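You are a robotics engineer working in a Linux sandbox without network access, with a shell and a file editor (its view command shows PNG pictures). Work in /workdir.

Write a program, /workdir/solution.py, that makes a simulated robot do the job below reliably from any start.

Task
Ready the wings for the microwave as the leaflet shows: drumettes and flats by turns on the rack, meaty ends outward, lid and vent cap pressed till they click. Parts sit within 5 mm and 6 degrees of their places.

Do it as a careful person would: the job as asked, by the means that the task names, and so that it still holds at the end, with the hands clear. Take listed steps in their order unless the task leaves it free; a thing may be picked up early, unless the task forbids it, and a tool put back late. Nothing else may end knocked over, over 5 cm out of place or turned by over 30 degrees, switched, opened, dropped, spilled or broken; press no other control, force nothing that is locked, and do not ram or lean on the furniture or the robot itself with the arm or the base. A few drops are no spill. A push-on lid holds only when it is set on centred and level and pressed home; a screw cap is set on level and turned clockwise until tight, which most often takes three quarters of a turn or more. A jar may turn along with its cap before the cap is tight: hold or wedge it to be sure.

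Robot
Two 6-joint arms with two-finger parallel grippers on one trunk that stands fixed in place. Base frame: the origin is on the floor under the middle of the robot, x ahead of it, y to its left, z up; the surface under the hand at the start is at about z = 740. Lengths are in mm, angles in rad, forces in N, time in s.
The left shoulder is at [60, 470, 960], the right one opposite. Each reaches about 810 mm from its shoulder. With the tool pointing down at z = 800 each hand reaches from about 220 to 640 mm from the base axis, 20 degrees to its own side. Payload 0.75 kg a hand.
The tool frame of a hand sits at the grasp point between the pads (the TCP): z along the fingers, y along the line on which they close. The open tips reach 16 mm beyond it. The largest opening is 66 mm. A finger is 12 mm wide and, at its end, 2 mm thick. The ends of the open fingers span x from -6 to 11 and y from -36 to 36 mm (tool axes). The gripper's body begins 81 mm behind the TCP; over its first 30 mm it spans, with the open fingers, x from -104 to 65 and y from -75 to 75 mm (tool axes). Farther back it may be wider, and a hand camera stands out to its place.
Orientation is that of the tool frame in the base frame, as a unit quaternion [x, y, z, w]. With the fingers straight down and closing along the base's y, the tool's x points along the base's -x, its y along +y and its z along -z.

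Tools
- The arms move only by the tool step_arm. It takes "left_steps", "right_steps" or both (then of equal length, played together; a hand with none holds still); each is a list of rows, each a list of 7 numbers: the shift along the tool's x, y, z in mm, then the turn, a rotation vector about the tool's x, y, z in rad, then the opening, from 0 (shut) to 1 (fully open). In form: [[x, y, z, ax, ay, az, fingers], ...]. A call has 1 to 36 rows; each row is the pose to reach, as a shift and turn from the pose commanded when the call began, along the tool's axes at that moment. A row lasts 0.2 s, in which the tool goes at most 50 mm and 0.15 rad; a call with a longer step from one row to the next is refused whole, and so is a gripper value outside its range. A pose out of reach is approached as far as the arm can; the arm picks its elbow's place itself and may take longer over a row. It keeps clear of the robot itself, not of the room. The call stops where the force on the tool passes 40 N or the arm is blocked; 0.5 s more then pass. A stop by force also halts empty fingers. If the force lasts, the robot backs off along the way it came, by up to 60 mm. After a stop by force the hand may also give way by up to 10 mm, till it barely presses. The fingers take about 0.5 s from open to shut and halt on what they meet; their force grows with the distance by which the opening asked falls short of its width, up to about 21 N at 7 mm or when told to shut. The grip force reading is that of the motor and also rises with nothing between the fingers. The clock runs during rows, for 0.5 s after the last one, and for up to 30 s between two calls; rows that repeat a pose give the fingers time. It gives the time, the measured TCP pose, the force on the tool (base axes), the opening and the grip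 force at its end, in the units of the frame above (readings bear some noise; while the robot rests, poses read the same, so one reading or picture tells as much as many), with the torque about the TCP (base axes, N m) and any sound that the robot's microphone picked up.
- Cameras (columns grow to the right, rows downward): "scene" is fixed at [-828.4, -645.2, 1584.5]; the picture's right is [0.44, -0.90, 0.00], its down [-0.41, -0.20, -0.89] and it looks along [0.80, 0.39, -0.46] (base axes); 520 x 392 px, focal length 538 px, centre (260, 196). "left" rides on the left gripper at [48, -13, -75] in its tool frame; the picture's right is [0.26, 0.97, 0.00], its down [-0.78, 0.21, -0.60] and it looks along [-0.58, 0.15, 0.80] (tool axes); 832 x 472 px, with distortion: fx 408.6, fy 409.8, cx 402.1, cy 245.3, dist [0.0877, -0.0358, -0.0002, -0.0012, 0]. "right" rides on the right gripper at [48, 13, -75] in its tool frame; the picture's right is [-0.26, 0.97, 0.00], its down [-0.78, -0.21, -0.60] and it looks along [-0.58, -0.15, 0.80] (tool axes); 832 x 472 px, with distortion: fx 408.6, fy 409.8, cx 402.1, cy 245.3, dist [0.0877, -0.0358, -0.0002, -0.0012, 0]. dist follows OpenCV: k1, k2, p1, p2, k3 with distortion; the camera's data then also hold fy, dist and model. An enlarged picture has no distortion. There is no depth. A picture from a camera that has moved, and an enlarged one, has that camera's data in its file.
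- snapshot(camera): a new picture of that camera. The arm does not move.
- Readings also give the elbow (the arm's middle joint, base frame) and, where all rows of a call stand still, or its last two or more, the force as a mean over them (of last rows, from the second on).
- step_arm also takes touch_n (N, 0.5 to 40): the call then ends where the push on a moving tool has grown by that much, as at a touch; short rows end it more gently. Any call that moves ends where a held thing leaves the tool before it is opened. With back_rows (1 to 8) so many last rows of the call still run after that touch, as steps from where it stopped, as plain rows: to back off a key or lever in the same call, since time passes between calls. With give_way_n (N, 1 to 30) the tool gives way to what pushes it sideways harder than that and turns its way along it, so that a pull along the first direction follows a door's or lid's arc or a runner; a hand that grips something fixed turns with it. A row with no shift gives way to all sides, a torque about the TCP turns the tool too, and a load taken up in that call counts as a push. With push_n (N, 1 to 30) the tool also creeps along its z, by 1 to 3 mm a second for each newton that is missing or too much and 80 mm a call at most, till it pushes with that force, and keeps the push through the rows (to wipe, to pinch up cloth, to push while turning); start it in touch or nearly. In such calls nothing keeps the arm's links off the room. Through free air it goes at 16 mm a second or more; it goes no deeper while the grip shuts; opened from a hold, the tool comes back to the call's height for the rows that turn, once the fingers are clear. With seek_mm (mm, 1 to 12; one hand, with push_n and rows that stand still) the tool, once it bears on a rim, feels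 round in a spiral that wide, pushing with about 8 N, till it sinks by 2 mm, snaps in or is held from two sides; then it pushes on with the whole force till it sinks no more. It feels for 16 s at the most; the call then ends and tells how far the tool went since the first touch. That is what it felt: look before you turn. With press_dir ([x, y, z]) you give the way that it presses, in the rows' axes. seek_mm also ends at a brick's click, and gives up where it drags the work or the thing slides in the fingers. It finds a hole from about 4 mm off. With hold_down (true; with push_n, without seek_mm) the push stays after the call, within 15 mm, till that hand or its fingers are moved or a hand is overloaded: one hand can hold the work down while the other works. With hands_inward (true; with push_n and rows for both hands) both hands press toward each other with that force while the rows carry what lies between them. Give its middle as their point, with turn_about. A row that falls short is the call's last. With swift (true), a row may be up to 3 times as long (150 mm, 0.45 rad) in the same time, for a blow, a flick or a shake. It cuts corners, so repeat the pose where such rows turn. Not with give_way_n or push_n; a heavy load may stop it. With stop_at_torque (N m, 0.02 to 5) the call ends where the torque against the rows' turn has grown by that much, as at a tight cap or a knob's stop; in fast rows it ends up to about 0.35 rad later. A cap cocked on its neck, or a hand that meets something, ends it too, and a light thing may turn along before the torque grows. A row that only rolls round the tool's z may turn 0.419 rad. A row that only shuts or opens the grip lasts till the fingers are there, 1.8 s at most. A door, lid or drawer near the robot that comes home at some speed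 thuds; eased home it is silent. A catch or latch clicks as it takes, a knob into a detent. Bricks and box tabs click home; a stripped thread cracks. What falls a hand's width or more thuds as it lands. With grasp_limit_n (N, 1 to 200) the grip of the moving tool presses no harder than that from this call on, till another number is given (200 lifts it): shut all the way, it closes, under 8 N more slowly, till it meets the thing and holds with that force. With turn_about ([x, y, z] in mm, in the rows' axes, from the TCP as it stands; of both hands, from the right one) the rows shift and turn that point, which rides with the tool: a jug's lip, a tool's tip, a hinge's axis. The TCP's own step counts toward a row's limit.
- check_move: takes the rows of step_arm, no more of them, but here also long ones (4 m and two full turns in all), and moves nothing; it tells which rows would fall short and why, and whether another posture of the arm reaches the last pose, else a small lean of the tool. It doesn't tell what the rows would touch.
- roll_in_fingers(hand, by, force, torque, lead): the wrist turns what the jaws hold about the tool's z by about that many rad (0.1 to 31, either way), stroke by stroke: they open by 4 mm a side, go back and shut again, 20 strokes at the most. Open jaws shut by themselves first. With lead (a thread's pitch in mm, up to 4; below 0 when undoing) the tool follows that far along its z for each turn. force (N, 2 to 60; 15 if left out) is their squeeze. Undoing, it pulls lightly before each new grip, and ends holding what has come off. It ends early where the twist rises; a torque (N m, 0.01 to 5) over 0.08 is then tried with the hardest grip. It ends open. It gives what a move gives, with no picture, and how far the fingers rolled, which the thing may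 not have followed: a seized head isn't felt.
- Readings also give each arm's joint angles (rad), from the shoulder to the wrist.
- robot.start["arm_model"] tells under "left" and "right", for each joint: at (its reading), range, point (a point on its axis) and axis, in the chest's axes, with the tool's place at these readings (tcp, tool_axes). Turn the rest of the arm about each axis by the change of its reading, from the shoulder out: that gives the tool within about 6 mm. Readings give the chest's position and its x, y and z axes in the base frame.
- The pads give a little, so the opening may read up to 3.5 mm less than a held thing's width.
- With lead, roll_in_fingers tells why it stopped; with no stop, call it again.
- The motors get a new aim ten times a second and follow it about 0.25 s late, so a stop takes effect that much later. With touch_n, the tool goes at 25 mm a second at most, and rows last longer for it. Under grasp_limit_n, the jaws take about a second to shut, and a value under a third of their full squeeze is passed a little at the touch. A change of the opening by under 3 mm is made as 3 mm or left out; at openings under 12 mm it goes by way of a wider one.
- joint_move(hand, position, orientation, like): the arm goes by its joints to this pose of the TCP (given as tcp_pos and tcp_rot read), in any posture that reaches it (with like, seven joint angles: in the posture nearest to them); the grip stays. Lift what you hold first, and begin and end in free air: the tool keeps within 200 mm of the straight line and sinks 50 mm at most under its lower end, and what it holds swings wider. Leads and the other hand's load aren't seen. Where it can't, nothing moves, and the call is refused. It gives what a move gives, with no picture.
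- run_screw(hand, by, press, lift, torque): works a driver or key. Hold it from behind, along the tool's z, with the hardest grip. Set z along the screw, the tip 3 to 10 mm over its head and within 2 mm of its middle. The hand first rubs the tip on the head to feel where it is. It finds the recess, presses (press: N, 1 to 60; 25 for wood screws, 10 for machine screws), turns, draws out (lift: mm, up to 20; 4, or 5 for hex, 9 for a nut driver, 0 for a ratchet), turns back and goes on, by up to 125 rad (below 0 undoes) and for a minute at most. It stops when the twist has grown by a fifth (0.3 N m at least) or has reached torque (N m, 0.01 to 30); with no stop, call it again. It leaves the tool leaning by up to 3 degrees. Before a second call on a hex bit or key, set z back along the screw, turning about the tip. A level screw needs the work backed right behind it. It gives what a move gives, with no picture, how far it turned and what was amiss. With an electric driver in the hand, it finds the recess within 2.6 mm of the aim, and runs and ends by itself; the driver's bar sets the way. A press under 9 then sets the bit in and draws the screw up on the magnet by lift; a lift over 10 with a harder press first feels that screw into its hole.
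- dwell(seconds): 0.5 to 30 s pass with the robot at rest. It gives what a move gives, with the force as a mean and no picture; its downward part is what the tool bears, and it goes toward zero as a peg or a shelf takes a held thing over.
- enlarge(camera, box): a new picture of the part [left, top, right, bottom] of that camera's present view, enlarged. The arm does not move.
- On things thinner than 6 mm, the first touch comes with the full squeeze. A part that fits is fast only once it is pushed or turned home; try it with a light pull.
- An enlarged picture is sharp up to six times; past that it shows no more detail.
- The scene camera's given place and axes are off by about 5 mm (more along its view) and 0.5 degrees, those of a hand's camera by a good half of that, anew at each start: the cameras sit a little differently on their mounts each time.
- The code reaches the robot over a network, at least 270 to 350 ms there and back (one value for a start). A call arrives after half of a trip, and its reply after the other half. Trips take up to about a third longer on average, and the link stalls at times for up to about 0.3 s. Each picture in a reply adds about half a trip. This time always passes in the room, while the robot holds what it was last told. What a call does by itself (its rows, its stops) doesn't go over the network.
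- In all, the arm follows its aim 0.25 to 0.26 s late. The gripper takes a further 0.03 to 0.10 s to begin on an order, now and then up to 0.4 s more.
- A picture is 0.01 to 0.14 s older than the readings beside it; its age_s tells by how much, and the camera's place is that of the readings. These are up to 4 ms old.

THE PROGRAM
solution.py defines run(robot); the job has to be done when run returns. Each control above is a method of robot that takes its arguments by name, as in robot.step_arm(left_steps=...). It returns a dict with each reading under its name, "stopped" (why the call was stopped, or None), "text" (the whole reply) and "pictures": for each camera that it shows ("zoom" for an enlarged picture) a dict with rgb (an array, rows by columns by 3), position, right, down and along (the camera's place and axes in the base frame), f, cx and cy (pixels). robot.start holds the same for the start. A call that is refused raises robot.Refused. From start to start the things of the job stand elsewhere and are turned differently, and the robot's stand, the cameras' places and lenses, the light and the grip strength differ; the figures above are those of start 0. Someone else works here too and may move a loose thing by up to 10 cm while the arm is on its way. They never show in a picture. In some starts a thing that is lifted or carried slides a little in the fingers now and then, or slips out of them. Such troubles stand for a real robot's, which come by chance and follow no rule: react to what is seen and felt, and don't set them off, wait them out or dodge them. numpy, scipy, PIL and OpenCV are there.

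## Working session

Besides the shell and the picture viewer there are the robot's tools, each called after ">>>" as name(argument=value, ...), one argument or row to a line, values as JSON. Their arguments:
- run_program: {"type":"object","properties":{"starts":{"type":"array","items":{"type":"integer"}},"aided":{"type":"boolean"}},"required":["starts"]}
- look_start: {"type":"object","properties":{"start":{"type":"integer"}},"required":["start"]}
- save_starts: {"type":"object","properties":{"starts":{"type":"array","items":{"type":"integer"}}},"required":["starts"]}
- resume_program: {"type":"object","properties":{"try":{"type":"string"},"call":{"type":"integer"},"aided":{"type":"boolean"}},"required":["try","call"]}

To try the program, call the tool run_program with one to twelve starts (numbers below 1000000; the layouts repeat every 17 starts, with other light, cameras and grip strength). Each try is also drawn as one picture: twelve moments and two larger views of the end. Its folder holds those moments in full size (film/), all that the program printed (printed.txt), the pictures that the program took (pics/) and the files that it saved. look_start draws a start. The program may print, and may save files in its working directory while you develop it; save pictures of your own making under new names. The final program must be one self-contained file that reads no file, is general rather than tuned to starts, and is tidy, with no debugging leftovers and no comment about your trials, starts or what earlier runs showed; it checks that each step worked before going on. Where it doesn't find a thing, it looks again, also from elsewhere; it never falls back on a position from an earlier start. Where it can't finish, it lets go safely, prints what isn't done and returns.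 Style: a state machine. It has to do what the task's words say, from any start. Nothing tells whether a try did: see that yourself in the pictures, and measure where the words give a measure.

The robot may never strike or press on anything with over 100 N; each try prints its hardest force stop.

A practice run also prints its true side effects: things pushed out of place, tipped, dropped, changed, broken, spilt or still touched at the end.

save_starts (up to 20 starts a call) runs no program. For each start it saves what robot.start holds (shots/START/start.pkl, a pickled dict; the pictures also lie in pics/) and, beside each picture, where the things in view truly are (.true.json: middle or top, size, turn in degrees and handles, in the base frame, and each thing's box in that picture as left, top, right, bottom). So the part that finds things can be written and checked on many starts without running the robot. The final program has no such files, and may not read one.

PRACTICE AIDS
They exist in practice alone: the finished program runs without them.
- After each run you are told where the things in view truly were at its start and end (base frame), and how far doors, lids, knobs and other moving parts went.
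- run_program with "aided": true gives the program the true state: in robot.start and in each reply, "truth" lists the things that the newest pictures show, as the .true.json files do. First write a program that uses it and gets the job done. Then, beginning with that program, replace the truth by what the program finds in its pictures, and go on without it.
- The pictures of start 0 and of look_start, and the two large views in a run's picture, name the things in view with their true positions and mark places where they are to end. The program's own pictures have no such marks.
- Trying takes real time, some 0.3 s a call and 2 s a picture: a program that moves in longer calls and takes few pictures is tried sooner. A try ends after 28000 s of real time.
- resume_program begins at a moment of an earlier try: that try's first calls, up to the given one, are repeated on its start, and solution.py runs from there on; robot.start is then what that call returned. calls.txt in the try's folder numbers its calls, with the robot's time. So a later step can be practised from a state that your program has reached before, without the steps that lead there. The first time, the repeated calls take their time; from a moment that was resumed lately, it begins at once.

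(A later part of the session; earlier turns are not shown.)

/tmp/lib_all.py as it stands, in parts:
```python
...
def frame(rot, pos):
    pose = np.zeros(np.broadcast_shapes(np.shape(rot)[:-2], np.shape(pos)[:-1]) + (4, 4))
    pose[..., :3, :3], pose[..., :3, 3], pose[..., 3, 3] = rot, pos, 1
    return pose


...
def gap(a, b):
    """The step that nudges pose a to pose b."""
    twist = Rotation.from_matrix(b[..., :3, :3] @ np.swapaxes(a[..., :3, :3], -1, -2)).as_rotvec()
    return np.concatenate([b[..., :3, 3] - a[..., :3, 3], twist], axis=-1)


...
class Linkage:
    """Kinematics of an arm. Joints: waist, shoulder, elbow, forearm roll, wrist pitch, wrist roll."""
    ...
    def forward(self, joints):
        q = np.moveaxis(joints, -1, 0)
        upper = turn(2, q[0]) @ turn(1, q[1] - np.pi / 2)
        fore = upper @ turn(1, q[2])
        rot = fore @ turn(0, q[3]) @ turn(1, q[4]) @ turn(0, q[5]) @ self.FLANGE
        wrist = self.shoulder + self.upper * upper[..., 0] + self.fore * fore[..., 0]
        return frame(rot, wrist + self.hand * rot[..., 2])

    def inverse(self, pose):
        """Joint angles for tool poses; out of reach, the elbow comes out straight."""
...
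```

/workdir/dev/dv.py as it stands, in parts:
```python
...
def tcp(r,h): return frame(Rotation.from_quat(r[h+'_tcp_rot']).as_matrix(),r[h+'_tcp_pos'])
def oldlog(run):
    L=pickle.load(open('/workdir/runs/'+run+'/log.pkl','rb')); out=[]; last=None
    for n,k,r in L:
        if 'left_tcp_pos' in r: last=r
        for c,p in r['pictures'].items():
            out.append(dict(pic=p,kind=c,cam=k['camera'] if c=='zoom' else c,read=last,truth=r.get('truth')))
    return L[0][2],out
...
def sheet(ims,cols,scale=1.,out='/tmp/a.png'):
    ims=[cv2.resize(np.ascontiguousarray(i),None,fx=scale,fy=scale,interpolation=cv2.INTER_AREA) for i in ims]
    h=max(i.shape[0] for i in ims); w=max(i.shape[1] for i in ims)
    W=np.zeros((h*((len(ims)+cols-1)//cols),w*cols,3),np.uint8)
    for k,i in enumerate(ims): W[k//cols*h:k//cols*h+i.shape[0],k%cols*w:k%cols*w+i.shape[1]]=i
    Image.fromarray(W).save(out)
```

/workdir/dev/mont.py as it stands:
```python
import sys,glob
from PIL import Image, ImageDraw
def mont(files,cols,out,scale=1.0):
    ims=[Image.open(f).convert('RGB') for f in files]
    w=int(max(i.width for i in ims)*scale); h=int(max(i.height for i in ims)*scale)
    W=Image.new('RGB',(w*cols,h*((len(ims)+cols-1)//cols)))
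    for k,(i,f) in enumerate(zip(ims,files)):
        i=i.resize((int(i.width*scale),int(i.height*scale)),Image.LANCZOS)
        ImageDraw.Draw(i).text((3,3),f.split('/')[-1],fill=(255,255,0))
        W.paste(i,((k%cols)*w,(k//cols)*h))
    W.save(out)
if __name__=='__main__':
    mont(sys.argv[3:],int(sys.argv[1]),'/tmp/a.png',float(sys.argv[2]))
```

```bash
cd /workdir; cat src/h_bench.py dev/wrap.py dev/u3.py dev/dv.py
```

```text
# ---------------------------------------------------------------- seeing and handling parts

class Setback(Exception):
    """A step did not work this time."""


CLEAR = TABLE + 150
PAD = np.array([2.0, 0, 7])


def options(*ranges):
    return np.array(list(itertools.product(*ranges)), float).T


def in_the_open(poses, height=CLEAR):
    x, z = poses[..., 0, 3], poses[..., 2, 3]
    return (z > height) & (x > 170) & (x < 660)


class Bench:
    """What the arms know of the things on the table, and how they look at them."""

    def __init__(self, robot):
        self.robot = robot
        self.left, self.right = Arm(robot, "left"), Arm(robot, "right")
        self.places, self.stays, self.new_stay = {}, {}, itertools.count()
        self.feet = {}

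    def park(self, arm):
        shoulder = arm.linkage.shoulder
        goal = frame(hand_rotation(0.0), shoulder + [270, -0.1 * shoulder[1], 30])
        if norm(gap(arm.tool, goal)[:3]) > 40:
            arm.travel(goal, CLEAR)

    def use(self, arm):
        self.park(self.right if arm is self.left else self.left)
        return arm

    def look_at(self, arm, target, distance, heading=0.0, tilt=-0.1):
        """Look from the reachable pose that comes nearest to the wished one."""
        distances, headings, tilts = options(distance * np.array([1, 1.15, 1.3, 1.5, 1.8]),
                                             np.arange(-2.4, 2.41, 0.3), np.arange(-0.4, 0.71, 0.1))
        poses = arm.vantages(np.asarray(target, float), distances, headings, tilts)
        cost = arm.strain(poses[:, None]) + 3 * (distances / distance - 1) + 0.3 * (headings - heading) ** 2 + 3 * (tilts - tilt) ** 2
        cost[~in_the_open(poses)] = np.inf
        if not np.isfinite(cost.min()):
            return None
        arm.travel(poses[np.argmin(cost)], CLEAR)
        return arm.look()

    def sight(self, arm, view, part, near, span):
        """The part's pose if the picture shows it within span of a place. The calibration learns from it."""
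        foot = self.feet.get(part, TABLE)
        loose = 1 + 7 * (len(arm.calibration.sightings) < 4)
        for place, _ in spot(view, part.stencil, near, span, foot):
            fit = fit_part(view, part, level(*place), [5 + loose, 5 + loose, 1.5 * loose, 0.008 * loose, 0.008 * loose, 0.05])
            if fit.share > 0.6 and fit.count > 20:
                stay, before = self.stays.get((arm, part), (None, np.full(3, np.inf)))
                if norm(fit.pose[:2, 3] - before[:2]) > 4 + 4 * loose:
                    stay = next(self.new_stay)
                pose = arm.calibration.learn(view, fit, stay, foot)
                rise = (view.eye - pose[:3, 3] - [0, 0, part.height / 2])
                place = pose[:3, 3] + rise * (foot - pose[2, 3]) / rise[2]
                self.stays[arm, part] = stay, place
                self.places[part] = level(*place, yaw_of(pose))
                return self.places[part]
        return None

    def find(self, arm, part):
        """Look where the part was last seen, then all over the arm's side of the table."""
        distance = 360 if part.radius > 100 else 230
        side = np.sign(arm.linkage.shoulder[1])
        spots = [(x, side * y) for x, y in ((520, 200), (330, 200), (330, 460), (560, 460), (330, -50), (560, -50))]
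        for place in [None] + spots:
            if place is not None:
                view = self.look_at(arm, [*place, TABLE], 450)
                if view is None or self.sight(arm, view, part, place, 330) is None:
                    continue
            for heading in (0.0, 0.7) if part in self.places else ():
                near = self.places[part][:3, 3]
                view = self.look_at(arm, near + [0, 0, part.height / 2], distance, heading)
                if view is not None and self.sight(arm, view, part, near, 140) is not None:
                    return self.places[part]
        raise Setback(f"the {part.name} is not to be seen")

    def calibrate(self, arm, part, count=8):
        """Look at a large part from postures that differ as much as they can."""
        self.find(arm, part)
        distances, headings, tilts, rolls = options((250, 320, 390), np.arange(-1.5, 1.51, 0.25),
                                                    np.arange(-0.4, 0.51, 0.15), (-0.35, 0, 0.35))
        tried = [arm.joints]
        for _ in range(count):
            near = self.places[part][:3, 3]
            poses = arm.vantages(near, distances, headings, tilts, rolls)
            poses = poses[np.isfinite(arm.strain(poses[:, None])) & in_the_open(poses)]
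            apart = norm((arm.calibration.joints(poses)[:, None] - tried) * [2, 1, 1, 1, 1, 0.7], axis=-1).min(axis=1)
            arm.travel(poses[np.argmax(apart)], CLEAR)
            tried.append(arm.joints)
            self.sight(arm, arm.look(), part, near, 140)


# ======== dev only
import pickle as _pk, time as _tm, traceback as _tb
np.set_printoptions(precision=2, suppress=True, linewidth=170)
class Logged:
    def __init__(s, robot):
        s._r=robot; s.start=robot.start; s.Refused=robot.Refused; s.log=[('start',None,s._strip(robot.start))]; s.truth={}; s.npic=0
        s._truth(robot.start)
    def _strip(s,r):
        d={k:v for k,v in r.items() if k!='pictures'}
        d['pictures']={c:{k:v for k,v in p.items() if k!='rgb'} for c,p in r.get('pictures',{}).items()}
        return d
    def _truth(s,r):
        if r.get('truth') is not None: s.seen=r['truth']; s.truth.update({t['name']:t for t in r['truth']})
    def __getattr__(s,name):
        def call(**k):
            try: r=getattr(s._r,name)(**k)
            except s.Refused as e:
                s.log.append((name,k,{'refused':str(e),'pictures':{}})); raise
            s.log.append((name,k,s._strip(r))); s._truth(r); return r
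        return call
    def save(s): _pk.dump(s.log,open('log.pkl','wb'))
def odd(reply):
    return [x for x in reply['text'].split('\n') if not x.startswith(('left_','right_','clock','chest','left joints','right joints','head '))]
NAMES={'dish':'round baking dish','rack':'crisping rack','pot':'sauce pot','lid':'sauce pot lid','cap':'vent cap','cover':'splash cover'}
UN=np.repeat([DEG,1,DEG,1,DEG],[6,3,3,1,2])
def spy(cls,name,fn):
    f=getattr(cls,name)
    def g(*a,**k):
        r=f(*a,**k); fn(r,*a,**k); return r
    setattr(cls,name,g)
def tru(r,part):
    t=r.truth.get(NAMES[part.name]); return np.array([*t['centre'][:2],t['foot_top_z'][0],t['tilt']]) if t else None
def heading_of(tool): return np.arctan2(-tool[0,1],tool[1,1])
def run(robot):
    r=Logged(robot); B=Bench(r); L,R=B.left,B.right
    def show(res,s,arm,view,part,near,span):
        print(len(r.log),'sight',arm.side,part.name,None if res is None else (res[:3,3]-tru(r,part)[:3],arm.calibration.misfit[-1].round(1)))
    spy(Bench,'sight',show)
    def held(arm,part,grip):
        v=arm.look(); f=fit_part(v,part,v.tool@grip,[3,3,3,.06,.06,.06]); g=inv(v.tool)@f.pose
        print(len(r.log),'  held',part.name,'share %.2f n %d'%(f.share,f.count),gap(grip,g)/[1,1,1,DEG,DEG,DEG],'pos',f.pose[:3,3],'tilt %.1f'%np.degrees(tilt_of(f.pose)),'true',tru(r,part),'w',arm.width)
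        return (g if f.share>.5 else grip),v
    def pick(arm,part,z,opening,dest):
        p=B.find(arm,part)
        for tilt in np.arange(0,.75,.05):
            P=[frame(hand_rotation(arm.bearing(x),tilt),x+[0,0,z+h])@level(*-PAD) for x in (p[:3,3],dest) for h in (0,60)]
            if arm.strain(np.array(P))<.4: break
        print('tilt',tilt)
        G=lambda p:frame(hand_rotation(arm.bearing(p[:3,3]),tilt),p[:3,3]+[0,0,z])@level(*-PAD)
        for k in range(2):
            arm.travel(raised(G(p),55)@level(15,0,0),CLEAR if k==0 else 0); q=B.sight(arm,arm.look(),part,p[:3,3],120)
            if q is None: break
            d=norm(q[:3,3]-p[:3,3]); p=q
            if d<10: break
        arm.grip(opening)
        arm.move(raised(G(p),30),15); arm.shift(G(p)[:3,3]); print('  at grasp',gap(G(p),arm.tool)/[1,1,1,DEG,DEG,DEG]); arm.look()
        grip=inv(arm.tool)@p; grip[1,3]=0
        arm.grip(0); print('  width',arm.width); grip,_=held(arm,part,grip)
        arm.move(raised(arm.tool,50),15); grip,_=held(arm,part,grip)
        return grip
    def tool_for(grip,place,heading):
        return level(*place,heading-heading_of(inv(grip)))@inv(grip)
    def hover(arm,part,grip,dest,h,top):
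        t=tool_for(grip,dest+[0,0,h],arm.bearing(dest))
        arm.travel(raised(t,25),top+(t[2,3]-dest[2]-h),30); grip,v=held(arm,part,grip)
        arm.move(tool_for(grip,dest+[0,0,h],arm.bearing(dest)),10); grip,v=held(arm,part,grip)
        return grip,v
    def lower(arm,part,grip,dest):
        for h in (dest,):
            arm.shift(h,point=grip[:3,3]); print('  lowered',(arm.tool@grip)[:3,3]-dest,'F',arm.force,odd(arm.reply))
        return held(arm,part,grip)[0]
    def release(arm,part,opening=66):
        arm.grip(opening); arm.move(raised(arm.tool,70),15); arm.grip(66); arm.look(); print('  released',tru(r,part),odd(arm.reply))
    try:
        B.calibrate(B.use(L),RACK); print(L.calibration.error/UN,np.sqrt(np.diag(L.calibration.doubt))/UN)
        B.calibrate(B.use(R),DISH); print(R.calibration.error/UN,np.sqrt(np.diag(R.calibration.doubt))/UN)
        d=B.find(B.use(L),DISH)[:3,3]+[0,0,4]
        g=pick(L,RACK,17,66,d); g,v=hover(L,RACK,g,d,32,TABLE+70); lower(L,RACK,g,d-[0,0,1.5]); release(L,RACK)
        B.feet[RACK]=tru(r,RACK)[2]; B.places[RACK]=level(*d)
        d=B.find(B.use(R),RACK)[:3,3]+[0,0,3]
        print('MARK pot',len(r.log))
        g=pick(R,POT,38,66,d); g,v=hover(R,POT,g,d,27,TABLE+60); lower(R,POT,g,d-[0,0,1.5]); release(R,POT)
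        B.feet[POT]=tru(r,POT)[2]; B.places[POT]=level(*d)
        d=B.find(R,POT)[:3,3]+[0,0,41]
        print('MARK lid',len(r.log))
        g=pick(R,LID,20,40,d); g,v=hover(R,LID,g,d,14,TABLE+80); g=lower(R,LID,g,d)
        for n in (8,16,25):
            R.send([R.command]*8,push_n=n); print('  push',n,(R.tool@g)[:3,3]-d,R.force,odd(R.reply)); held(R,LID,g)
        release(R,LID,40)
        d=B.find(R,DISH)[:3,3]+[0,0,21.6]
        print('MARK cover',len(r.log))
        g=pick(R,COVER,84,60,d); g,v=hover(R,COVER,g,d,14,TABLE+90); lower(R,COVER,g,d-[0,0,1.5]); release(R,COVER)
        for hd in (0,.7): B.look_at(R,d+[0,0,94],200,hd)
        B.look_at(R,d+[0,0,40],380)
        t=tru(r,COVER); d=d+(t-tru(r,DISH))[:3]*[1,1,0]; d[2]=t[2]+94-14
        print('MARK cap',len(r.log))
        g=pick(R,CAP,12,66,d); g,v=hover(R,CAP,g,d,22,TABLE+140); g=lower(R,CAP,g,d+[0,0,3])
        for n in (8,16,25):
            R.send([R.command]*8,push_n=n); print('  push',n,(R.tool@g)[:3,3]-d,R.force,odd(R.reply)); held(R,CAP,g)
        release(R,CAP)
        B.look_at(R,d,220,0,.4)
    except Exception: _tb.print_exc()
    finally: r.save()
import pickle,glob,json,sys,os
src=''.join(open(f).read() for f in sorted(glob.glob('/workdir/src/[a-z]_*.py')))
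open('/tmp/lib_all.py','w').write(src)
exec(compile(src,'/tmp/lib_all.py','exec'))
from PIL import Image
np.set_printoptions(precision=2, suppress=True, linewidth=170)
def tcp(r,h): return frame(Rotation.from_quat(r[h+'_tcp_rot']).as_matrix(),r[h+'_tcp_pos'])
def oldlog(run):
    L=pickle.load(open('/workdir/runs/'+run+'/log.pkl','rb')); out=[]; last=None
    for n,k,r in L:
        if 'left_tcp_pos' in r: last=r
        for c,p in r['pictures'].items():
            out.append(dict(pic=p,kind=c,cam=k['camera'] if c=='zoom' else c,read=last,truth=r.get('truth')))
    return L[0][2],out
def dots(im,uv,col=(255,0,255),s=1,r=1):
    for u in uv:
        if 0<=u[0]<im.shape[1]/s and 0<=u[1]<im.shape[0]/s:
            c=(int(round((u[0]+.5)*s-.5)),int(round((u[1]+.5)*s-.5)))
            if r: cv2.circle(im,c,r,col,-1)
            else: im[min(c[1],im.shape[0]-1),min(c[0],im.shape[1]-1)]=col
def sheet(ims,cols,scale=1.,out='/tmp/a.png'):
    ims=[cv2.resize(np.ascontiguousarray(i),None,fx=scale,fy=scale,interpolation=cv2.INTER_AREA) for i in ims]
    h=max(i.shape[0] for i in ims); w=max(i.shape[1] for i in ims)
    W=np.zeros((h*((len(ims)+cols-1)//cols),w*cols,3),np.uint8)
    for k,i in enumerate(ims): W[k//cols*h:k//cols*h+i.shape[0],k%cols*w:k%cols*w+i.shape[1]]=i
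    Image.fromarray(W).save(out)
```

```bash
cd /workdir; ls runs/015_start7 runs/015_start7/film; ls runs/015_start7/pics | grep png | tr '\n' ' '; sed -n '60,86p' runs/015_start7/calls.txt | cut -c1-200
```

```text
runs/015_start7:
calls.txt
film
film.png
log.pkl
pics
printed.txt
solution.py

runs/015_start7/film:
00_0s.png
01_25s.png
02_41s.png
03_64s.png
04_93s.png
05_120s.png
06_160s.png
07_188s.png
08_241s.png
09_300s.png
10_356s.png
11_437s.png
000_left.png 000_right.png 000_scene.png 006_left.png 009_left.png 012_left.png 017_left.png 021_left.png 025_left.png 028_left.png 033_left.png 035_left.png 039_left.png 043_right.png 046_right.png 049_right.png 053_right.png 058_right.png 062_right.png 066_right.png 069_right.png 073_right.png 075_right.png 079_left.png 082_left.png 085_left.png 090_left.png 092_left.png 094_left.png 099_left.png 101_left.png 104_left.png 108_left.png 113_right.png 115_right.png 117_right.png 120_right.png 123_right.png 127_right.png 130_right.png 132_right.png 134_right.png 136_right.png 139_right.png 143_right.png 146_right.png 148_right.png 151_right.png 153_right.png 155_right.png 159_right.png 163_right.png 165_right.png 167_right.png 171_right.png 173_right.png 175_right.png 177_right.png 179_right.png 181_right.png 186_right.png 190_right.png 192_right.png 194_right.png 198_right.png 202_right.png 204_right.png 206_right.png 211_right.png 213_right.png 215_right.png 219_right.png 221_right.png 223_right.png 226_right.png 228_right.png 230_right.png 232_right.png 235_right.png 240_right.png 242_right.png 244_right.png 247_right.png 249_right.png 251_right.png 253_right.png 256_right.png 258_right.png 262_right.png 265_right.png 60 171.9 s step_arm
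61 174.1 s step_arm
62 174.5 s snapshot
63 176.4 s step_arm
64 178.0 s step_arm
65 180.7 s step_arm
66 181.1 s snapshot
67 183.0 s step_arm
68 183.4 s snapshot
69 185.8 s step_arm
70 186.2 s snapshot
71 187.9 s step_arm
72 193.0 s step_arm
73 194.3 s step_arm
74 194.7 s snapshot
75 197.0 s step_arm
76 197.3 s snapshot
77 200.6 s step_arm
78 200.9 s snapshot
79 202.8 s step_arm
80 205.3 s step_arm
81 206.8 s step_arm
82 207.1 s snapshot
83 209.0 s step_arm
84 214.6 s step_arm
85 218.5 s step_arm
86 218.8 s snapshot
```

```bash
cd /workdir/runs/015_start7/pics; python3 ../../../dev/mont.py 3 0.75 090_left.png 099_left.png 104_left.png 108_left.png 113_right.png 134_right.png 139_right.png 143_right.png 148_right.png 165_right.png 173_right.png 186_right.png
```

```text
(no output)
```

View /tmp/a.png

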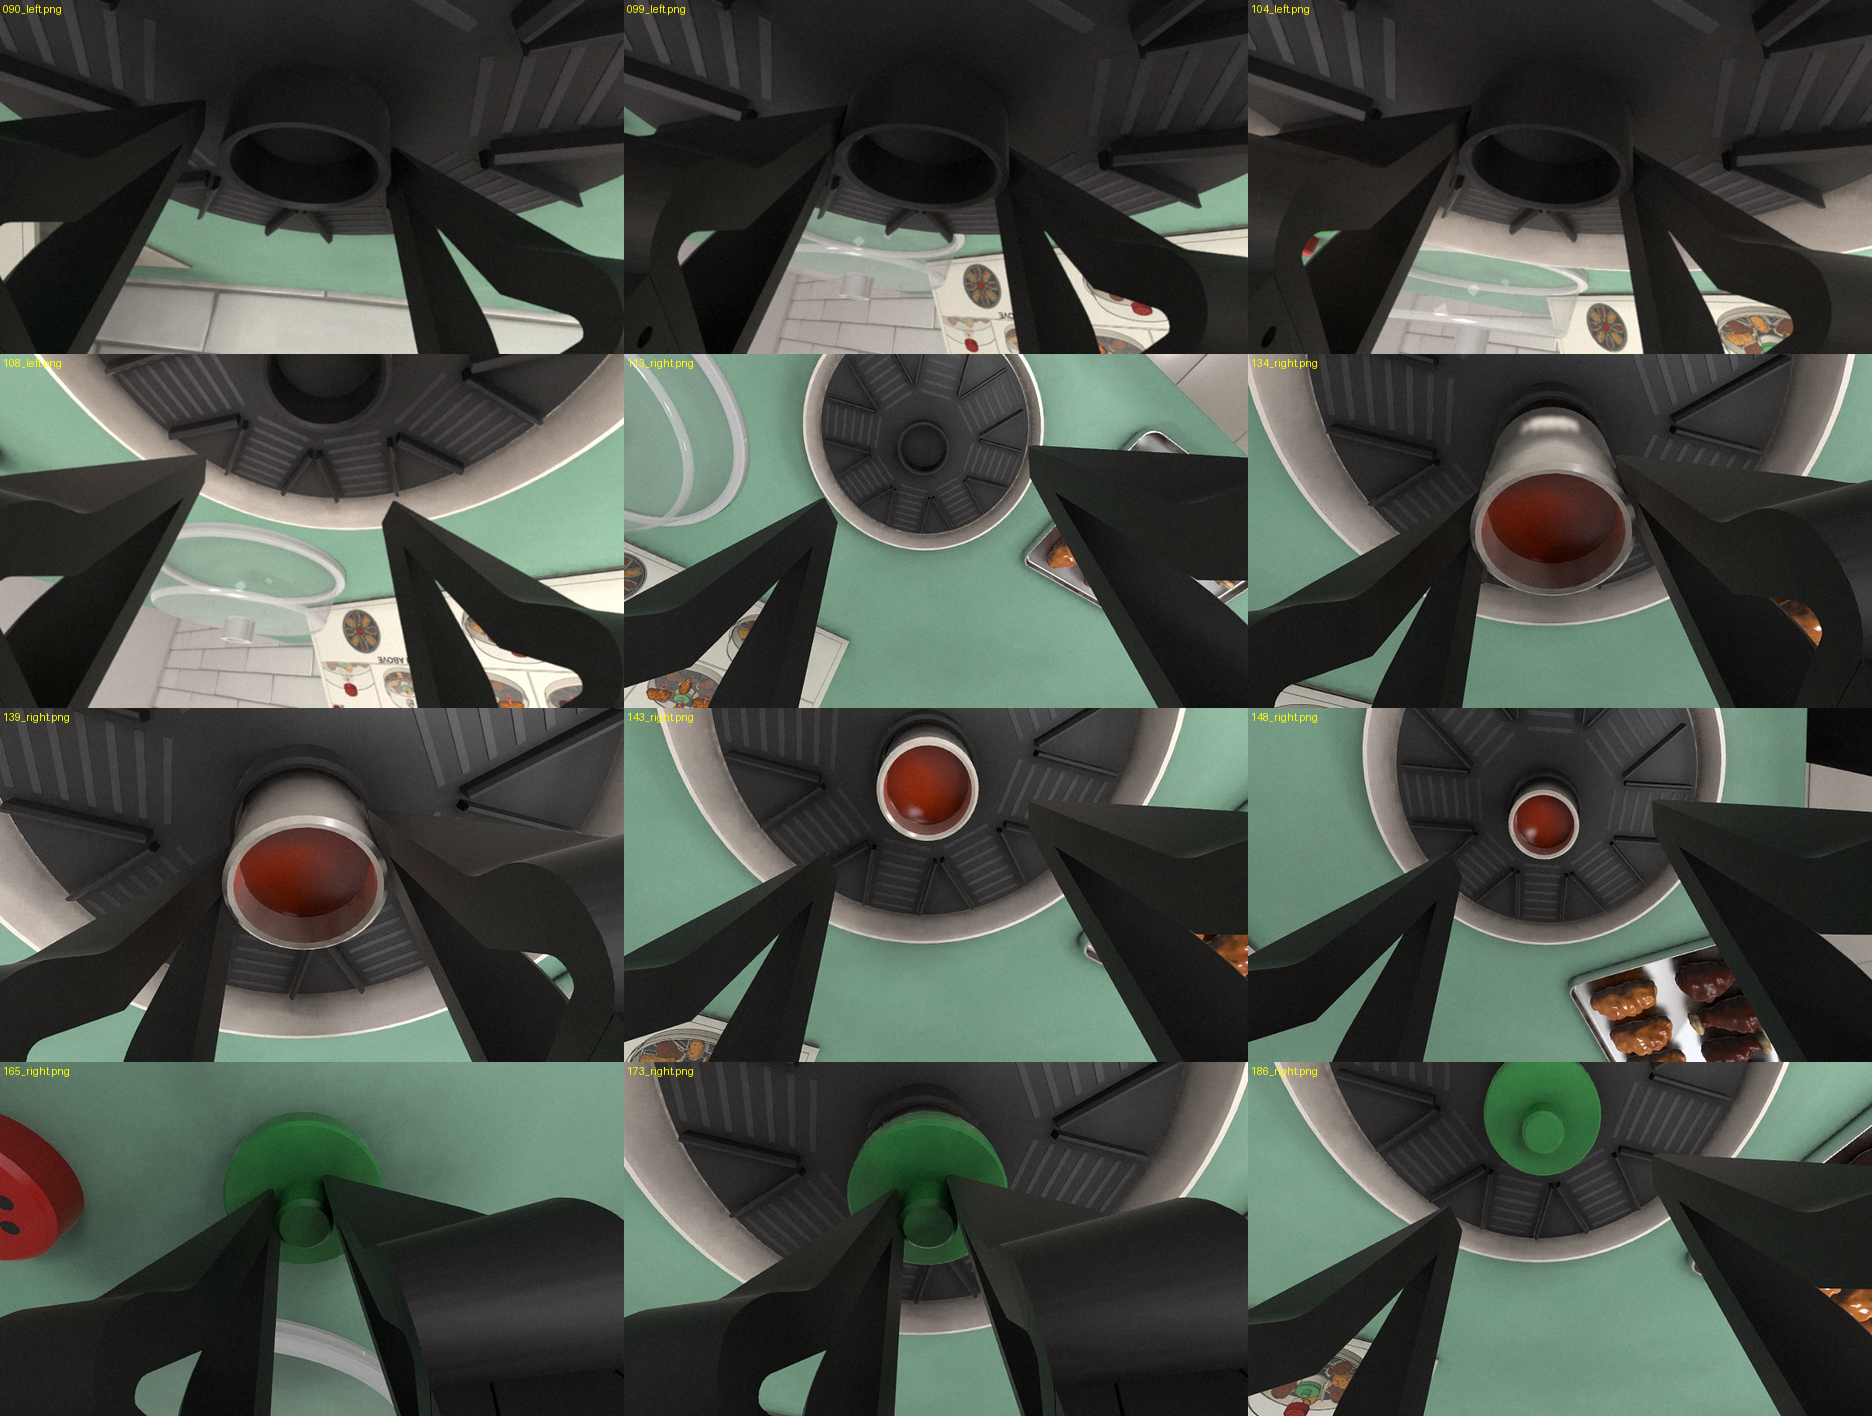

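```bash
cd /workdir; cat dev/plot.py; ls shots/0 shots/0/pics; python3 - <<'E'
import json,glob,numpy as np
for s in range(17):
    T={}
    for f in glob.glob(f'/workdir/shots/{s}/pics/*.true.json')+glob.glob(f'/workdir/shots/{s}/*.true.json'):
        d=json.load(open(f)); 
        for t in (d if isinstance(d,list) else d['things']): T[t['name']]=t
    if s==0: print(list(T)); print(T[list(T)[0]])
    o=[]
    for n,k in (('round baking dish','D'),('crisping rack','R'),('sauce pot','P'),('sauce pot lid','L'),('splash cover','C'),('vent cap','V')):
        if n in T:
            c=np.array(T[n]['centre'][:2]); o.append('%s %4d,%4d (%3d|%3d)'%(k,*c,np.hypot(*(c-[60,470])),np.hypot(*(c-[60,-470]))))
        else: o.append(k+' '*20)
    print('%2d'%s,' '.join(o))
E
```

```text
import numpy as np, cv2
COL=[(0,0,220),(220,0,0),(0,150,0),(200,0,200),(0,160,160),(120,120,0)]
def panel(series,w=900,h=200,title=''):
    im=np.full((h,w,3),255,np.uint8); lo=min(np.min(s) for s in series); hi=max(np.max(s) for s in series); hi+=1e-9
    Y=lambda v:(h-10-(np.asarray(v)-lo)/(hi-lo)*(h-20))
    st=10**np.floor(np.log10((hi-lo)/2)); st*= 5 if (hi-lo)/st>15 else 2 if (hi-lo)/st>8 else 1
    for v in np.arange(np.ceil(lo/st)*st,hi,st):
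        y=int(Y(v)); cv2.line(im,(30,y),(w,y),(210,210,210) if abs(v)>1e-9 else (90,90,90),1); cv2.putText(im,'%g'%round(v,4),(0,y+4),0,.35,(0,0,0))
    for s,c in zip(series,COL):
        x=30+np.arange(len(s))/(len(s)-1)*(w-35); cv2.polylines(im,[np.c_[x,Y(s)].astype(np.int32)],False,c,1,cv2.LINE_AA)
    cv2.putText(im,title,(w//2,12),0,.45,(0,0,0)); return im
shots/0:
pics
start.pkl

shots/0/pics:
000_left.json
000_left.png
000_left.true.json
000_right.json
000_right.png
000_right.true.json
000_scene.json
000_scene.png
000_scene.true.json
['round baking dish', 'crisping rack', 'barbecue drumette', 'honey wing flat', 'sauce pot', 'splash cover', 'sauce pot lid', 'vent cap', 'wing pan']
{'name': 'round baking dish', 'centre': [565.0, 3.0, 755.0], 'size': [246.0, 246.0, 30.0], 'yaw': -2.0, 'tilt': 0, 'foot_top_z': [740.0, 770.0], 'box': [-43, -8, 170, 149]}
 0 D  565,   3 (687|691) R  681, 302 (643|990) P  330, 114 (446|643) L  307,-293 (801|303) C  507,-311 (899|474) V  322,-386 (895|275)
 1 D  499,-101 (720|573) R  647, 197 (647|888) P  397,-297 (837|378) L  317,-384 (891|271) C  551,-533 (1116|495) V  309,-544 (1044|259)
 2 D  399, -95 (658|505) R  627, 172 (640|856) P  394,-284 (824|382) L  418,-414 (953|362) C  615,-439 (1065|555) V  363,-536 (1050|310)
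 3 D  411, -75 (648|528) R  614, 288 (583|938) P  316,-270 (783|324) L  418,-282 (832|404) C  512,-486 (1057|452) V                    
 4 D  468, -33 (647|597) R  660, 337 (614|1005) P  314,-216 (731|359) L  321,-349 (859|287) C  531,-391 (981|477) V  340,-454 (965|280)
 5 D  547,  30 (656|697) R  708, 340 (660|1037) P  383,-174 (720|438) L  380,-359 (888|338) C  615,-302 (950|579) V  364,-446 (965|304)
 6 D  583, -77 (756|654) R  688, 242 (668|949) P  332,-544 (1049|281) L  372,-129 (675|462) C  582,-423 (1034|524) V  361,-443 (961|302)
 7 D  406, -82 (651|519) R  676, 185 (678|899) P  283,-341 (841|257) L  369,-341 (867|334) C  568,-363 (975|519) V  380,-440 (964|321)
 8 D  592,-115 (790|639) R  734, 224 (717|967) P  384,-173 (720|439) L  433,-375 (923|384) C  655,-467 (1109|595) V  410,-553 (1081|359)
 9 D  440,  10 (596|612) R  667, 307 (628|985) P  303,-173 (687|383) L  374,-291 (823|361) C  555,-360 (966|507) V  350,-439 (954|291)
10 D  587, -41 (734|679) R  700, 278 (668|984) P  314,-103 (626|446) L  320,-242 (757|345) C  531,-348 (943|486) V  300,-374 (877|258)
11 D  552, -84 (740|625) R  658, 195 (658|894) P  314, -34 (564|504) L  336,-203 (727|384) C  603,-364 (995|553) V  372,-424 (946|315)
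12 D  554,-233 (859|547) R  675, 158 (689|878) P  360,-260 (789|366) L  354,-448 (963|294) C  551,-572 (1151|501) V  339,-542 (1049|288)
13 D  513, -52 (691|616) R  658, 240 (640|928) P  422,-246 (802|425) L  340,-240 (763|362) C  624,-339 (986|579) V  379,-476 (998|319)
14 D  525,-129 (758|576) R  694, 221 (681|937) P  319, -87 (614|462) L  347,-419 (934|291) C  593,-450 (1063|533) V  405,-591 (1115|365)
15 D  466,  -8 (627|615) R  670, 280 (638|966) P  399,-234 (781|413) L  420,-342 (888|382) C  595,-344 (974|549) V  355,-459 (974|295)
16 D  540,  -3 (673|669) R  558, 290 (529|908) P  465,-217 (797|477) L  344, -90 (627|474) C  550,-419 (1015|492) V  304,-299 (806|297)
```

```bash
cd /workdir; ls runs; ls runs/005_start16/pics | grep png | tr '\n' ' '; cat > /tmp/z.py <<'E'
exec(open('/workdir/dev/dv.py').read())
st,P=oldlog('005_start16')
for i,p in enumerate(P): print(i,p['kind'],p['cam'],p['pic']['rgb'].shape,np.array(p['pic']['position']).round(),np.array(p['pic']['along']).round(2),round(p['pic']['f']))
print([t for t in st['truth'] if 'wing' in t['name'] or 'drum' in t['name']])
E
python3 /tmp/z.py | cut -c1-1500
```

```text
002_start0
003_start7
004_start0
005_start16
006_start0
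007_start0
007_start17
008_start16
008_start33
008_start50
009_start3
009_start8
010_start16
010_start9
011_start0
012_start1
012_start5
013_start5
014_start2
015_start7
000_left.png 000_right.png 000_scene.png 003_left.png 004_zoom.png 005_left.png 006_zoom.png 009_left.png 010_zoom.png 011_left.png 012_zoom.png 015_left.png 016_zoom.png 017_left.png 018_zoom.png 021_left.png 022_zoom.png 023_left.png 024_zoom.png 028_left.png 029_zoom.png 031_left.png 032_zoom.png 035_left.png 036_zoom.png 038_left.png 039_zoom.png 042_left.png 043_zoom.png 045_left.png 047_zoom.png 051_right.png 052_zoom.png 055_right.png 056_zoom.png 060_right.png 061_zoom.png 065_right.png 066_zoom.png 070_right.png 071_zoom.png 074_right.png 075_zoom.png 079_right.png 080_zoom.png 081_right.png 083_zoom.png 084_right.png 085_zoom.png 089_right.png 090_zoom.png 091_right.png 092_zoom.png 094_right.png 095_zoom.png 096_right.png 098_zoom.png 0 scene scene (392, 520, 3) [-131.  -13. 1496.] [ 0.6  -0.1  -0.79] 217
1 right right (472, 832, 3) [ 303.   15. 1047.] [ 0.57 -0.17 -0.81] 409
2 left left (472, 832, 3) [ 327.  306. 1112.] [ 0.56  0.16 -0.81] 409
3 left left (472, 832, 3) [ 419.  290. 1011.] [ 0.45 -0.   -0.89] 409
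4 zoom left (474, 832, 3) [ 420.  290. 1011.] [ 0.45 -0.   -0.89] 539
5 left left (472, 832, 3) [ 420.  290. 1011.] [ 0.45 -0.   -0.89] 409
6 zoom left (474, 832, 3) [ 420.  290. 1011.] [ 0.45 -0.   -0.89] 1194
7 left left (472, 832, 3) [330. 244. 928.] [ 0.76  0.16 -0.63] 409
8 zoom left (474, 832, 3) [330. 244. 928.] [ 0.76  0.16 -0.63] 529
9 left left (472, 832, 3) [330. 244. 928.] [ 0.76  0.16 -0.63] 409
10 zoom left (474, 832, 3) [330. 244. 928.] [ 0.76  0.16 -0.63] 1180
11 left left (472, 832, 3) [483. 452. 983.] [ 0.25 -0.54 -0.8 ] 409
12 zoom left (474, 832, 3) [483. 452. 983.] [ 0.25 -0.54 -0.8 ] 534
13 left left (472, 832, 3) [483. 452. 983.] [ 0.25 -0.54 -0.8 ] 409
14 zoom left (474, 832, 3) [483. 452. 983.] [ 0.25 -0.54 -0.8 ] 1187
15 left left (472, 832, 3) [510. 118. 983.] [ 0.15  0.58 -0.8 ] 409
16 zoom left (474, 832, 3) [510. 118. 983.] [ 0.15  0.58 -0.8 ] 533
17 left left (472, 832, 3) [510. 118. 983.] [ 0.15  0.58 -0.8 ] 409
18 zoom left (474, 832, 3) [510. 117. 983.] [ 0.15  0.58 -0.8 ] 1188
19 left left (472, 832, 3) [ 362.  251. 1017.] [ 0.    0.16 -0.99] 409
20 zoom left (474, 832, 3) [ 362.  251. 1017.] [ 0.    0.15 -0.99] 1126
21 left left (472, 832, 3) [229. 254. 950.] [ 0.58  0.16 -0.8 ] 409
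22 zoom left (474, 832, 3) [229. 254. 950.] [ 0.58  0.16 -0.8 ] 1026
23 left left (472, 832, 3) [ 325.  291. 1017.] [ 0.16  0.01 -0.99] 409
24 zoom left (474, 832, 3) [ 325.  291. 1017.] [ 0.16  0.01 -0.99] 1126
25 left left (472, 832, 3) [332. 450. 918.] [ 0.16 -0.71 -0.69] 409
26 zoom left (474, 832, 3) [332. 450. 918.] [ 0.16 -0.71 -0.69] 985
27 left left (472, 832, 3) [ 273.  258. 1019.] [-0.    0.15 -0.99] 409
28 zoom left (474, 832, 3) [ 273.  258. 1019.] [-0.    0.15 -0.99] 1131
29 left left (472, 832, 3) [239. 457. 920.] [ 0.16 -0.71 -0.69] 409
30 zoom left (474, 832, 3) [239. 457. 920.] [ 0.16 -0.71 -0.69] 990
31 right right (472, 832, 3) [ 400. -181.  988.] [ 0.28 -0.14 -0.95] 409
32 zoom right (474, 832, 3) [ 400. -181.  988.] [ 0.28 -0.14 -0.95] 1248
33 right right (472, 832, 3) [ 214. -172.  903.] [ 0.86 -0.15 -0.48] 409
34 zoom right (474, 832, 3) [ 214. -172.  903.] [ 0.86 -0.15 -0.48] 1534
35 right right (472, 832, 3) [ 239. -262.  971.] [ 0.29 -0.13 -0.95] 409
36 zoom right (474, 832, 3) [ 239. -262.  971.] [ 0.29 -0.13 -0.95] 1400
37 right right (472, 832, 3) [  77. -255.  910.] [ 0.82 -0.14 -0.56] 409
38 zoom right (474, 832, 3) [  77. -255.  910.] [ 0.82 -0.14 -0.56] 1676
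39 right right (472, 832, 3) [274. -55. 963.] [ 0.26 -0.18 -0.95] 409
40 zoom right (474, 832, 3) [274. -55. 963.] [ 0.26 -0.18 -0.95] 1344
41 right right (472, 832, 3) [109. -46. 905.] [ 0.82 -0.16 -0.56] 409
42 zoom right (474, 832, 3) [109. -46. 905.] [ 0.82 -0.16 -0.56] 1690
43 right right (472, 832, 3) [ 220. -358. 1005.] [ 0.82 -0.15 -0.56] 409
44 zoom right (474, 832, 3) [ 220. -359. 1005.] [ 0.82 -0.15 -0.56] 639
45 right right (472, 832, 3) [ 220. -359. 1005.] [ 0.82 -0.15 -0.56] 409
46 zoom right (474, 832, 3) [ 220. -359. 1005.] [ 0.82 -0.15 -0.56] 1788
47 right right (472, 832, 3) [ 220. -359. 1005.] [ 0.82 -0.15 -0.56] 409
48 zoom right (474, 832, 3) [ 220. -359. 1005.] [ 0.82 -0.15 -0.56] 1554
49 right right (472, 832, 3) [ 364. -102. 1071.] [ 0.46  0.24 -0.86] 409
50 zoom right (474, 832, 3) [ 364. -102. 1071.] [ 0.46  0.24 -0.86] 601
51 right right (472, 832, 3) [ 364. -102. 1071.] [ 0.46  0.24 -0.86] 409
52 zoom right (474, 832, 3) [ 364. -102. 1071.] [ 0.46  0.24 -0.86] 1506
53 right right (472, 832, 3) [ 254. -206.  942.] [ 0.71  0.5  -0.5 ] 409
54 zoom right (474, 832, 3) [ 254. -206.  942.] [ 0.71  0.5  -0.5 ] 638
55 right right (472, 832, 3) [ 253. -206.  942.] [ 0.71  0.5  -0.5 ] 409
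56 zoom right (474, 832, 3) [ 253. -206.  942.] [ 0.71  0.5  -0.5 ] 1408
[{'name': 'barbecue drumette', 'centre': [281.0, 424.0, 762.0], 'size': [75.0, 36.0, 35.0], 'yaw': 0.0, 'tilt': 0, 'foot_top_z': [744.0, 779.0]}, {'name': 'honey wing flat', 'centre': [369.0, 353.0, 760.0], 'size': [75.0, 34.0, 32.0], 'yaw': -7.0, 'tilt': 0, 'foot_top_z': [744.0, 776.0]}, {'name': 'barbecue drumette', 'centre': [266.0, 233.0, 762.0], 'size': [75.0, 36.0, 35.0], 'yaw': 174.0, 'tilt': 0, 'foot_top_z': [744.0, 779.0]}, {'name': 'honey wing flat', 'centre': [364.0, 290.0, 760.0], 'size': [75.0, 34.0, 32.0], 'yaw': -2.0, 'tilt': 0, 'foot_top_z': [744.0, 776.0]}, {'name': 'barbecue drumette', 'centre': [275.0, 361.0, 762.0], 'size': [75.0, 36.0, 35.0], 'yaw': 179.0, 'tilt': 0, 'foot_top_z': [744.0, 779.0]}, {'name': 'honey wing flat', 'centre': [374.0, 417.0, 760.0], 'size': [75.0, 34.0, 32.0], 'yaw': -9.0, 'tilt': 0, 'foot_top_z': [744.0, 776.0]}, {'name': 'barbecue drumette', 'centre': [272.0, 296.0, 762.0], 'size': [75.0, 36.0, 35.0], 'yaw': 1.0, 'tilt': 0, 'foot_top_z': [744.0, 779.0]}, {'name': 'honey wing flat', 'centre': [360.0, 225.0, 760.0], 'size': [75.0, 34.0, 32.0], 'yaw': 172.0, 'tilt': 0, 'foot_top_z': [744.0, 776.0]}, {'name': 'wing pan', 'centre': [320.0, 325.0, 747.0], 'size': [270.0, 200.0, 14.0], 'yaw': -94.0, 'tilt': 0, 'foot_top_z': [740.0, 754.0]}]
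```

```bash
cd /workdir; cat > /tmp/z.py <<'E'
exec(open('/workdir/dev/dv.py').read())
st,P=oldlog('005_start16')
sheet([P[i]['pic']['rgb'] for i in (19,20,22,24,26,28)],2,1.0)
E
python3 /tmp/z.py
```

```text
(no output)
```

View /tmp/a.png

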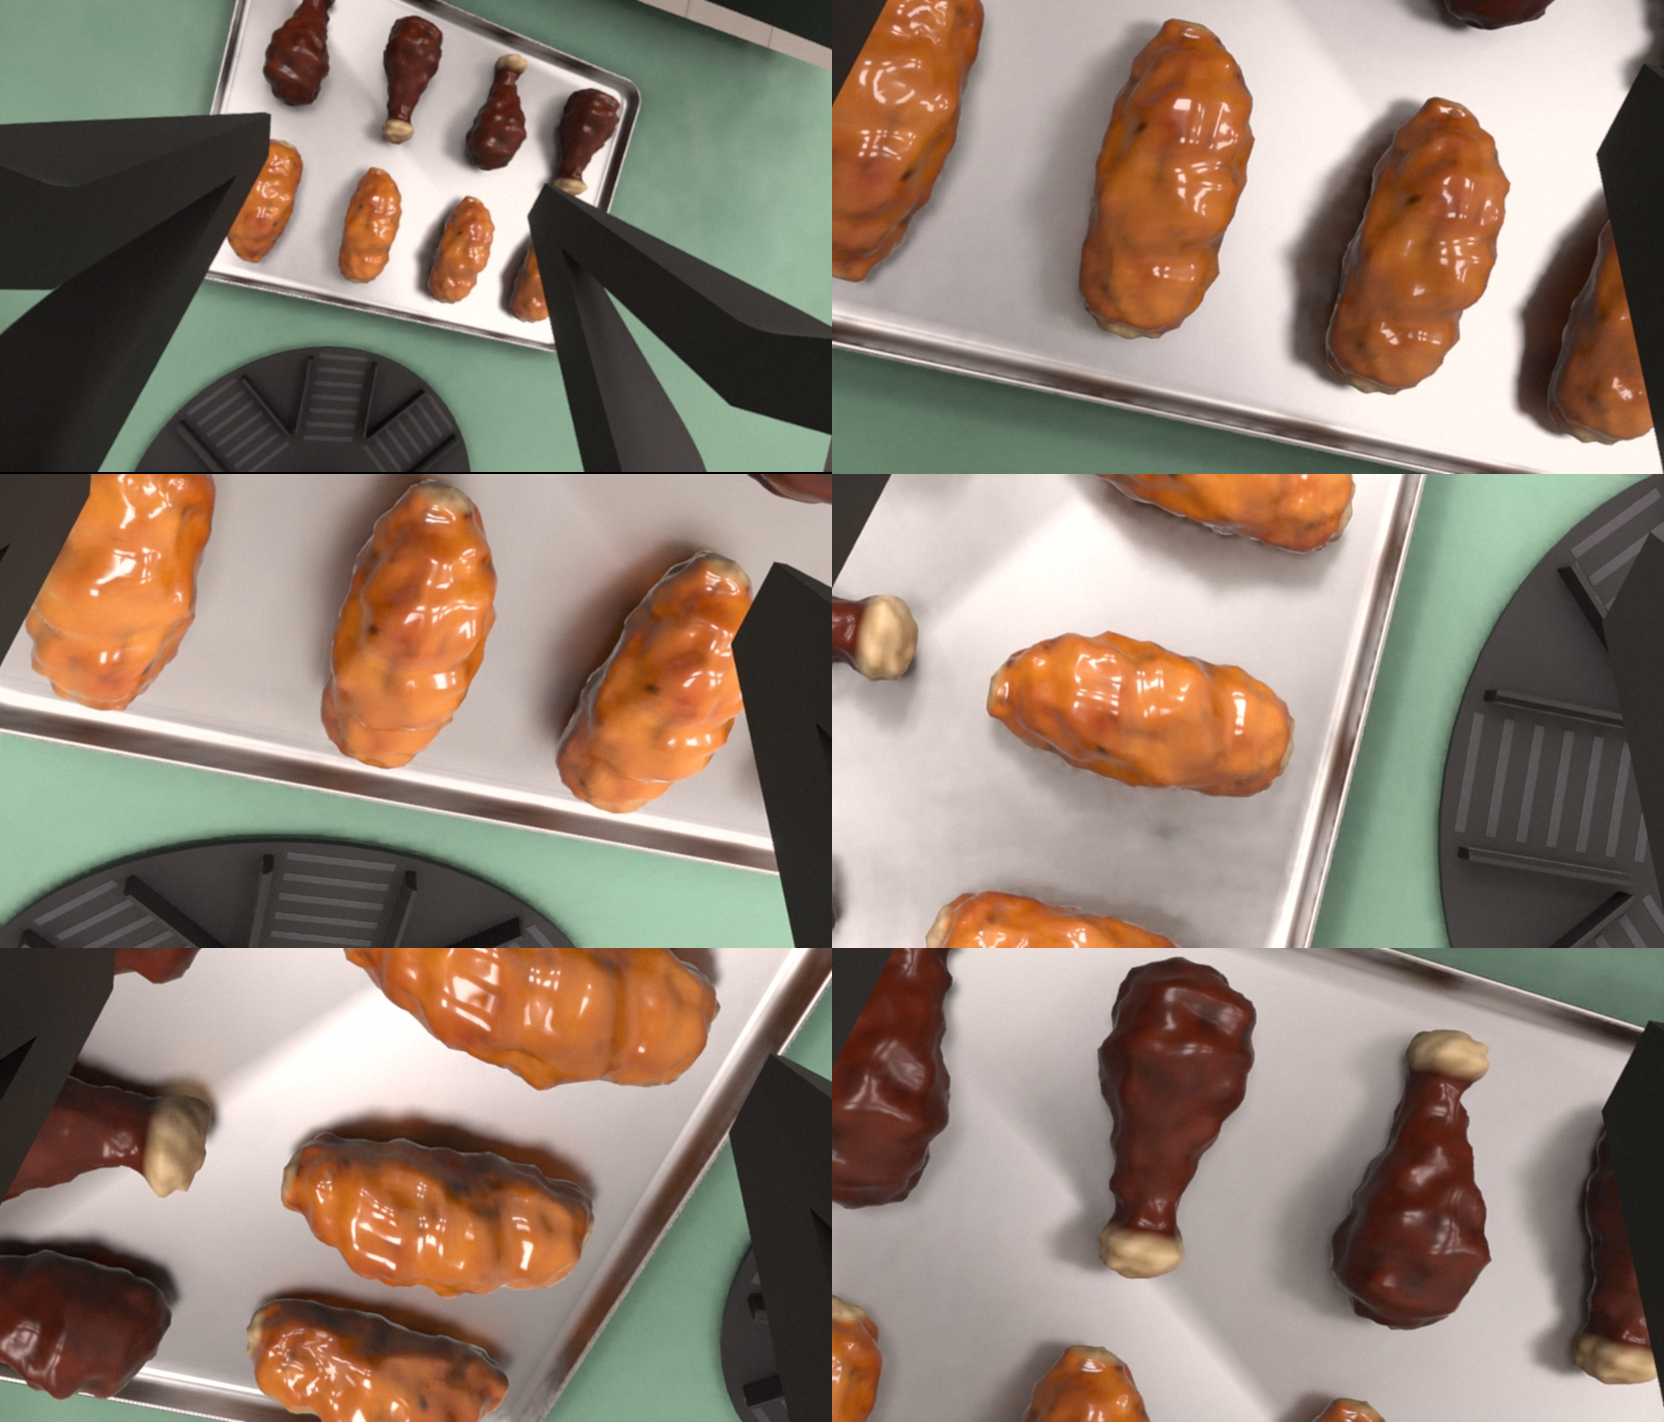

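```bash
cd /workdir; cat > /tmp/k.py <<'E'
exec(open('/workdir/dev/dv.py').read())
for run in ('015_start7','014_start2'):
  L=pickle.load(open(f'/workdir/runs/{run}/log.pkl','rb')); st=L[0][2]
  for h in ('left','right'):
    lk=Linkage(st,h); cmd=None; X=[];Y=[]
    for n,k,r in L[1:]:
        if n=='joint_move' and k['hand']==h: cmd=frame(Rotation.from_quat(k['orientation']).as_matrix(),k['position'])
        elif n=='step_arm' and h+'_steps' in k:
            if 'push_n' in k or r['stopped']: cmd=None
            if cmd is None: continue
            row=k[h+'_steps'][-1]; cmd=cmd@frame(Rotation.from_rotvec(row[3:6]).as_matrix(),row[:3])
            q=lk.inverse(tcp(r,h)); J=np.array([gap(lk.forward(q),lk.forward(q+1e-5*e))/1e-5 for e in np.eye(6)]); J[:,:3]/=1000
            W=np.r_[r[h+'_contact_force'],r[h+'_ft_torque']]
            X.append(lk.inverse(cmd)-q); Y.append(J@W)
    X=np.array(X);Y=np.array(Y)
    print(run,h,len(X))
    for j in range(6):
        a,b=np.polyfit(X[:,j],Y[:,j],1); print('  j',j,'K %.1f'%-a,'zero at %.1f mrad'%(-b/a*1000),'res %.2f'%np.std(Y[:,j]-a*X[:,j]-b),'tau range',np.percentile(Y[:,j],[5,95]),'dq',np.percentile(X[:,j]*1000,[5,95]))
E
python3 /tmp/k.py
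```

```text
015_start7 left 34
  j 0 K 78.1 zero at -1.3 mrad res 0.53 tau range [-1.21  0.72] dq [-6.26  6.72]
  j 1 K 53.9 zero at -18.7 mrad res 1.90 tau range [-2.39  3.07] dq [-42.43  -6.15]
  j 2 K 186.3 zero at -12.5 mrad res 2.11 tau range [-4.27  4.05] dq [-26.65   0.92]
  j 3 K 11.6 zero at -0.1 mrad res 0.14 tau range [-0.26  0.23] dq [-8.77  6.24]
  j 4 K 47.1 zero at -5.0 mrad res 2.14 tau range [-3.39  3.35] dq [-9.21  6.68]
  j 5 K 9.3 zero at 1.0 mrad res 0.08 tau range [-0.13  0.15] dq [-6.66  8.44]
015_start7 right 88
  j 0 K 56.8 zero at -0.8 mrad res 0.33 tau range [-0.78  0.58] dq [-6.35  8.03]
  j 1 K 62.3 zero at -14.1 mrad res 1.20 tau range [-2.18  2.3 ] dq [-37.12  -2.6 ]
  j 2 K 185.7 zero at -8.4 mrad res 1.27 tau range [-3.21  3.56] dq [-22.54   3.43]
  j 3 K 2.6 zero at 9.4 mrad res 0.20 tau range [-0.3   0.35] dq [-5.54  4.73]
  j 4 K -63.9 zero at -0.3 mrad res 1.36 tau range [-2.32  2.53] dq [-7.58  7.85]
  j 5 K 8.2 zero at 1.8 mrad res 0.06 tau range [-0.1   0.13] dq [-8.81 10.54]
014_start2 left 0Traceback (most recent call last):
  File "/tmp/k.py", line 18, in <module>
    a,b=np.polyfit(X[:,j],Y[:,j],1); print('  j',j,'K %.1f'%-a,'zero at %.1f mrad'%(-b/a*1000),'res %.2f'%np.std(Y[:,j]-a*X[:,j]-b),'tau range',np.percentile(Y[:,j],[5,95]),'dq',np.percentile(X[:,j]*1000,[5,95]))
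                   ~^^^^^
IndexError: too many indices for array: array is 1-dimensional, but 2 were indexed
```

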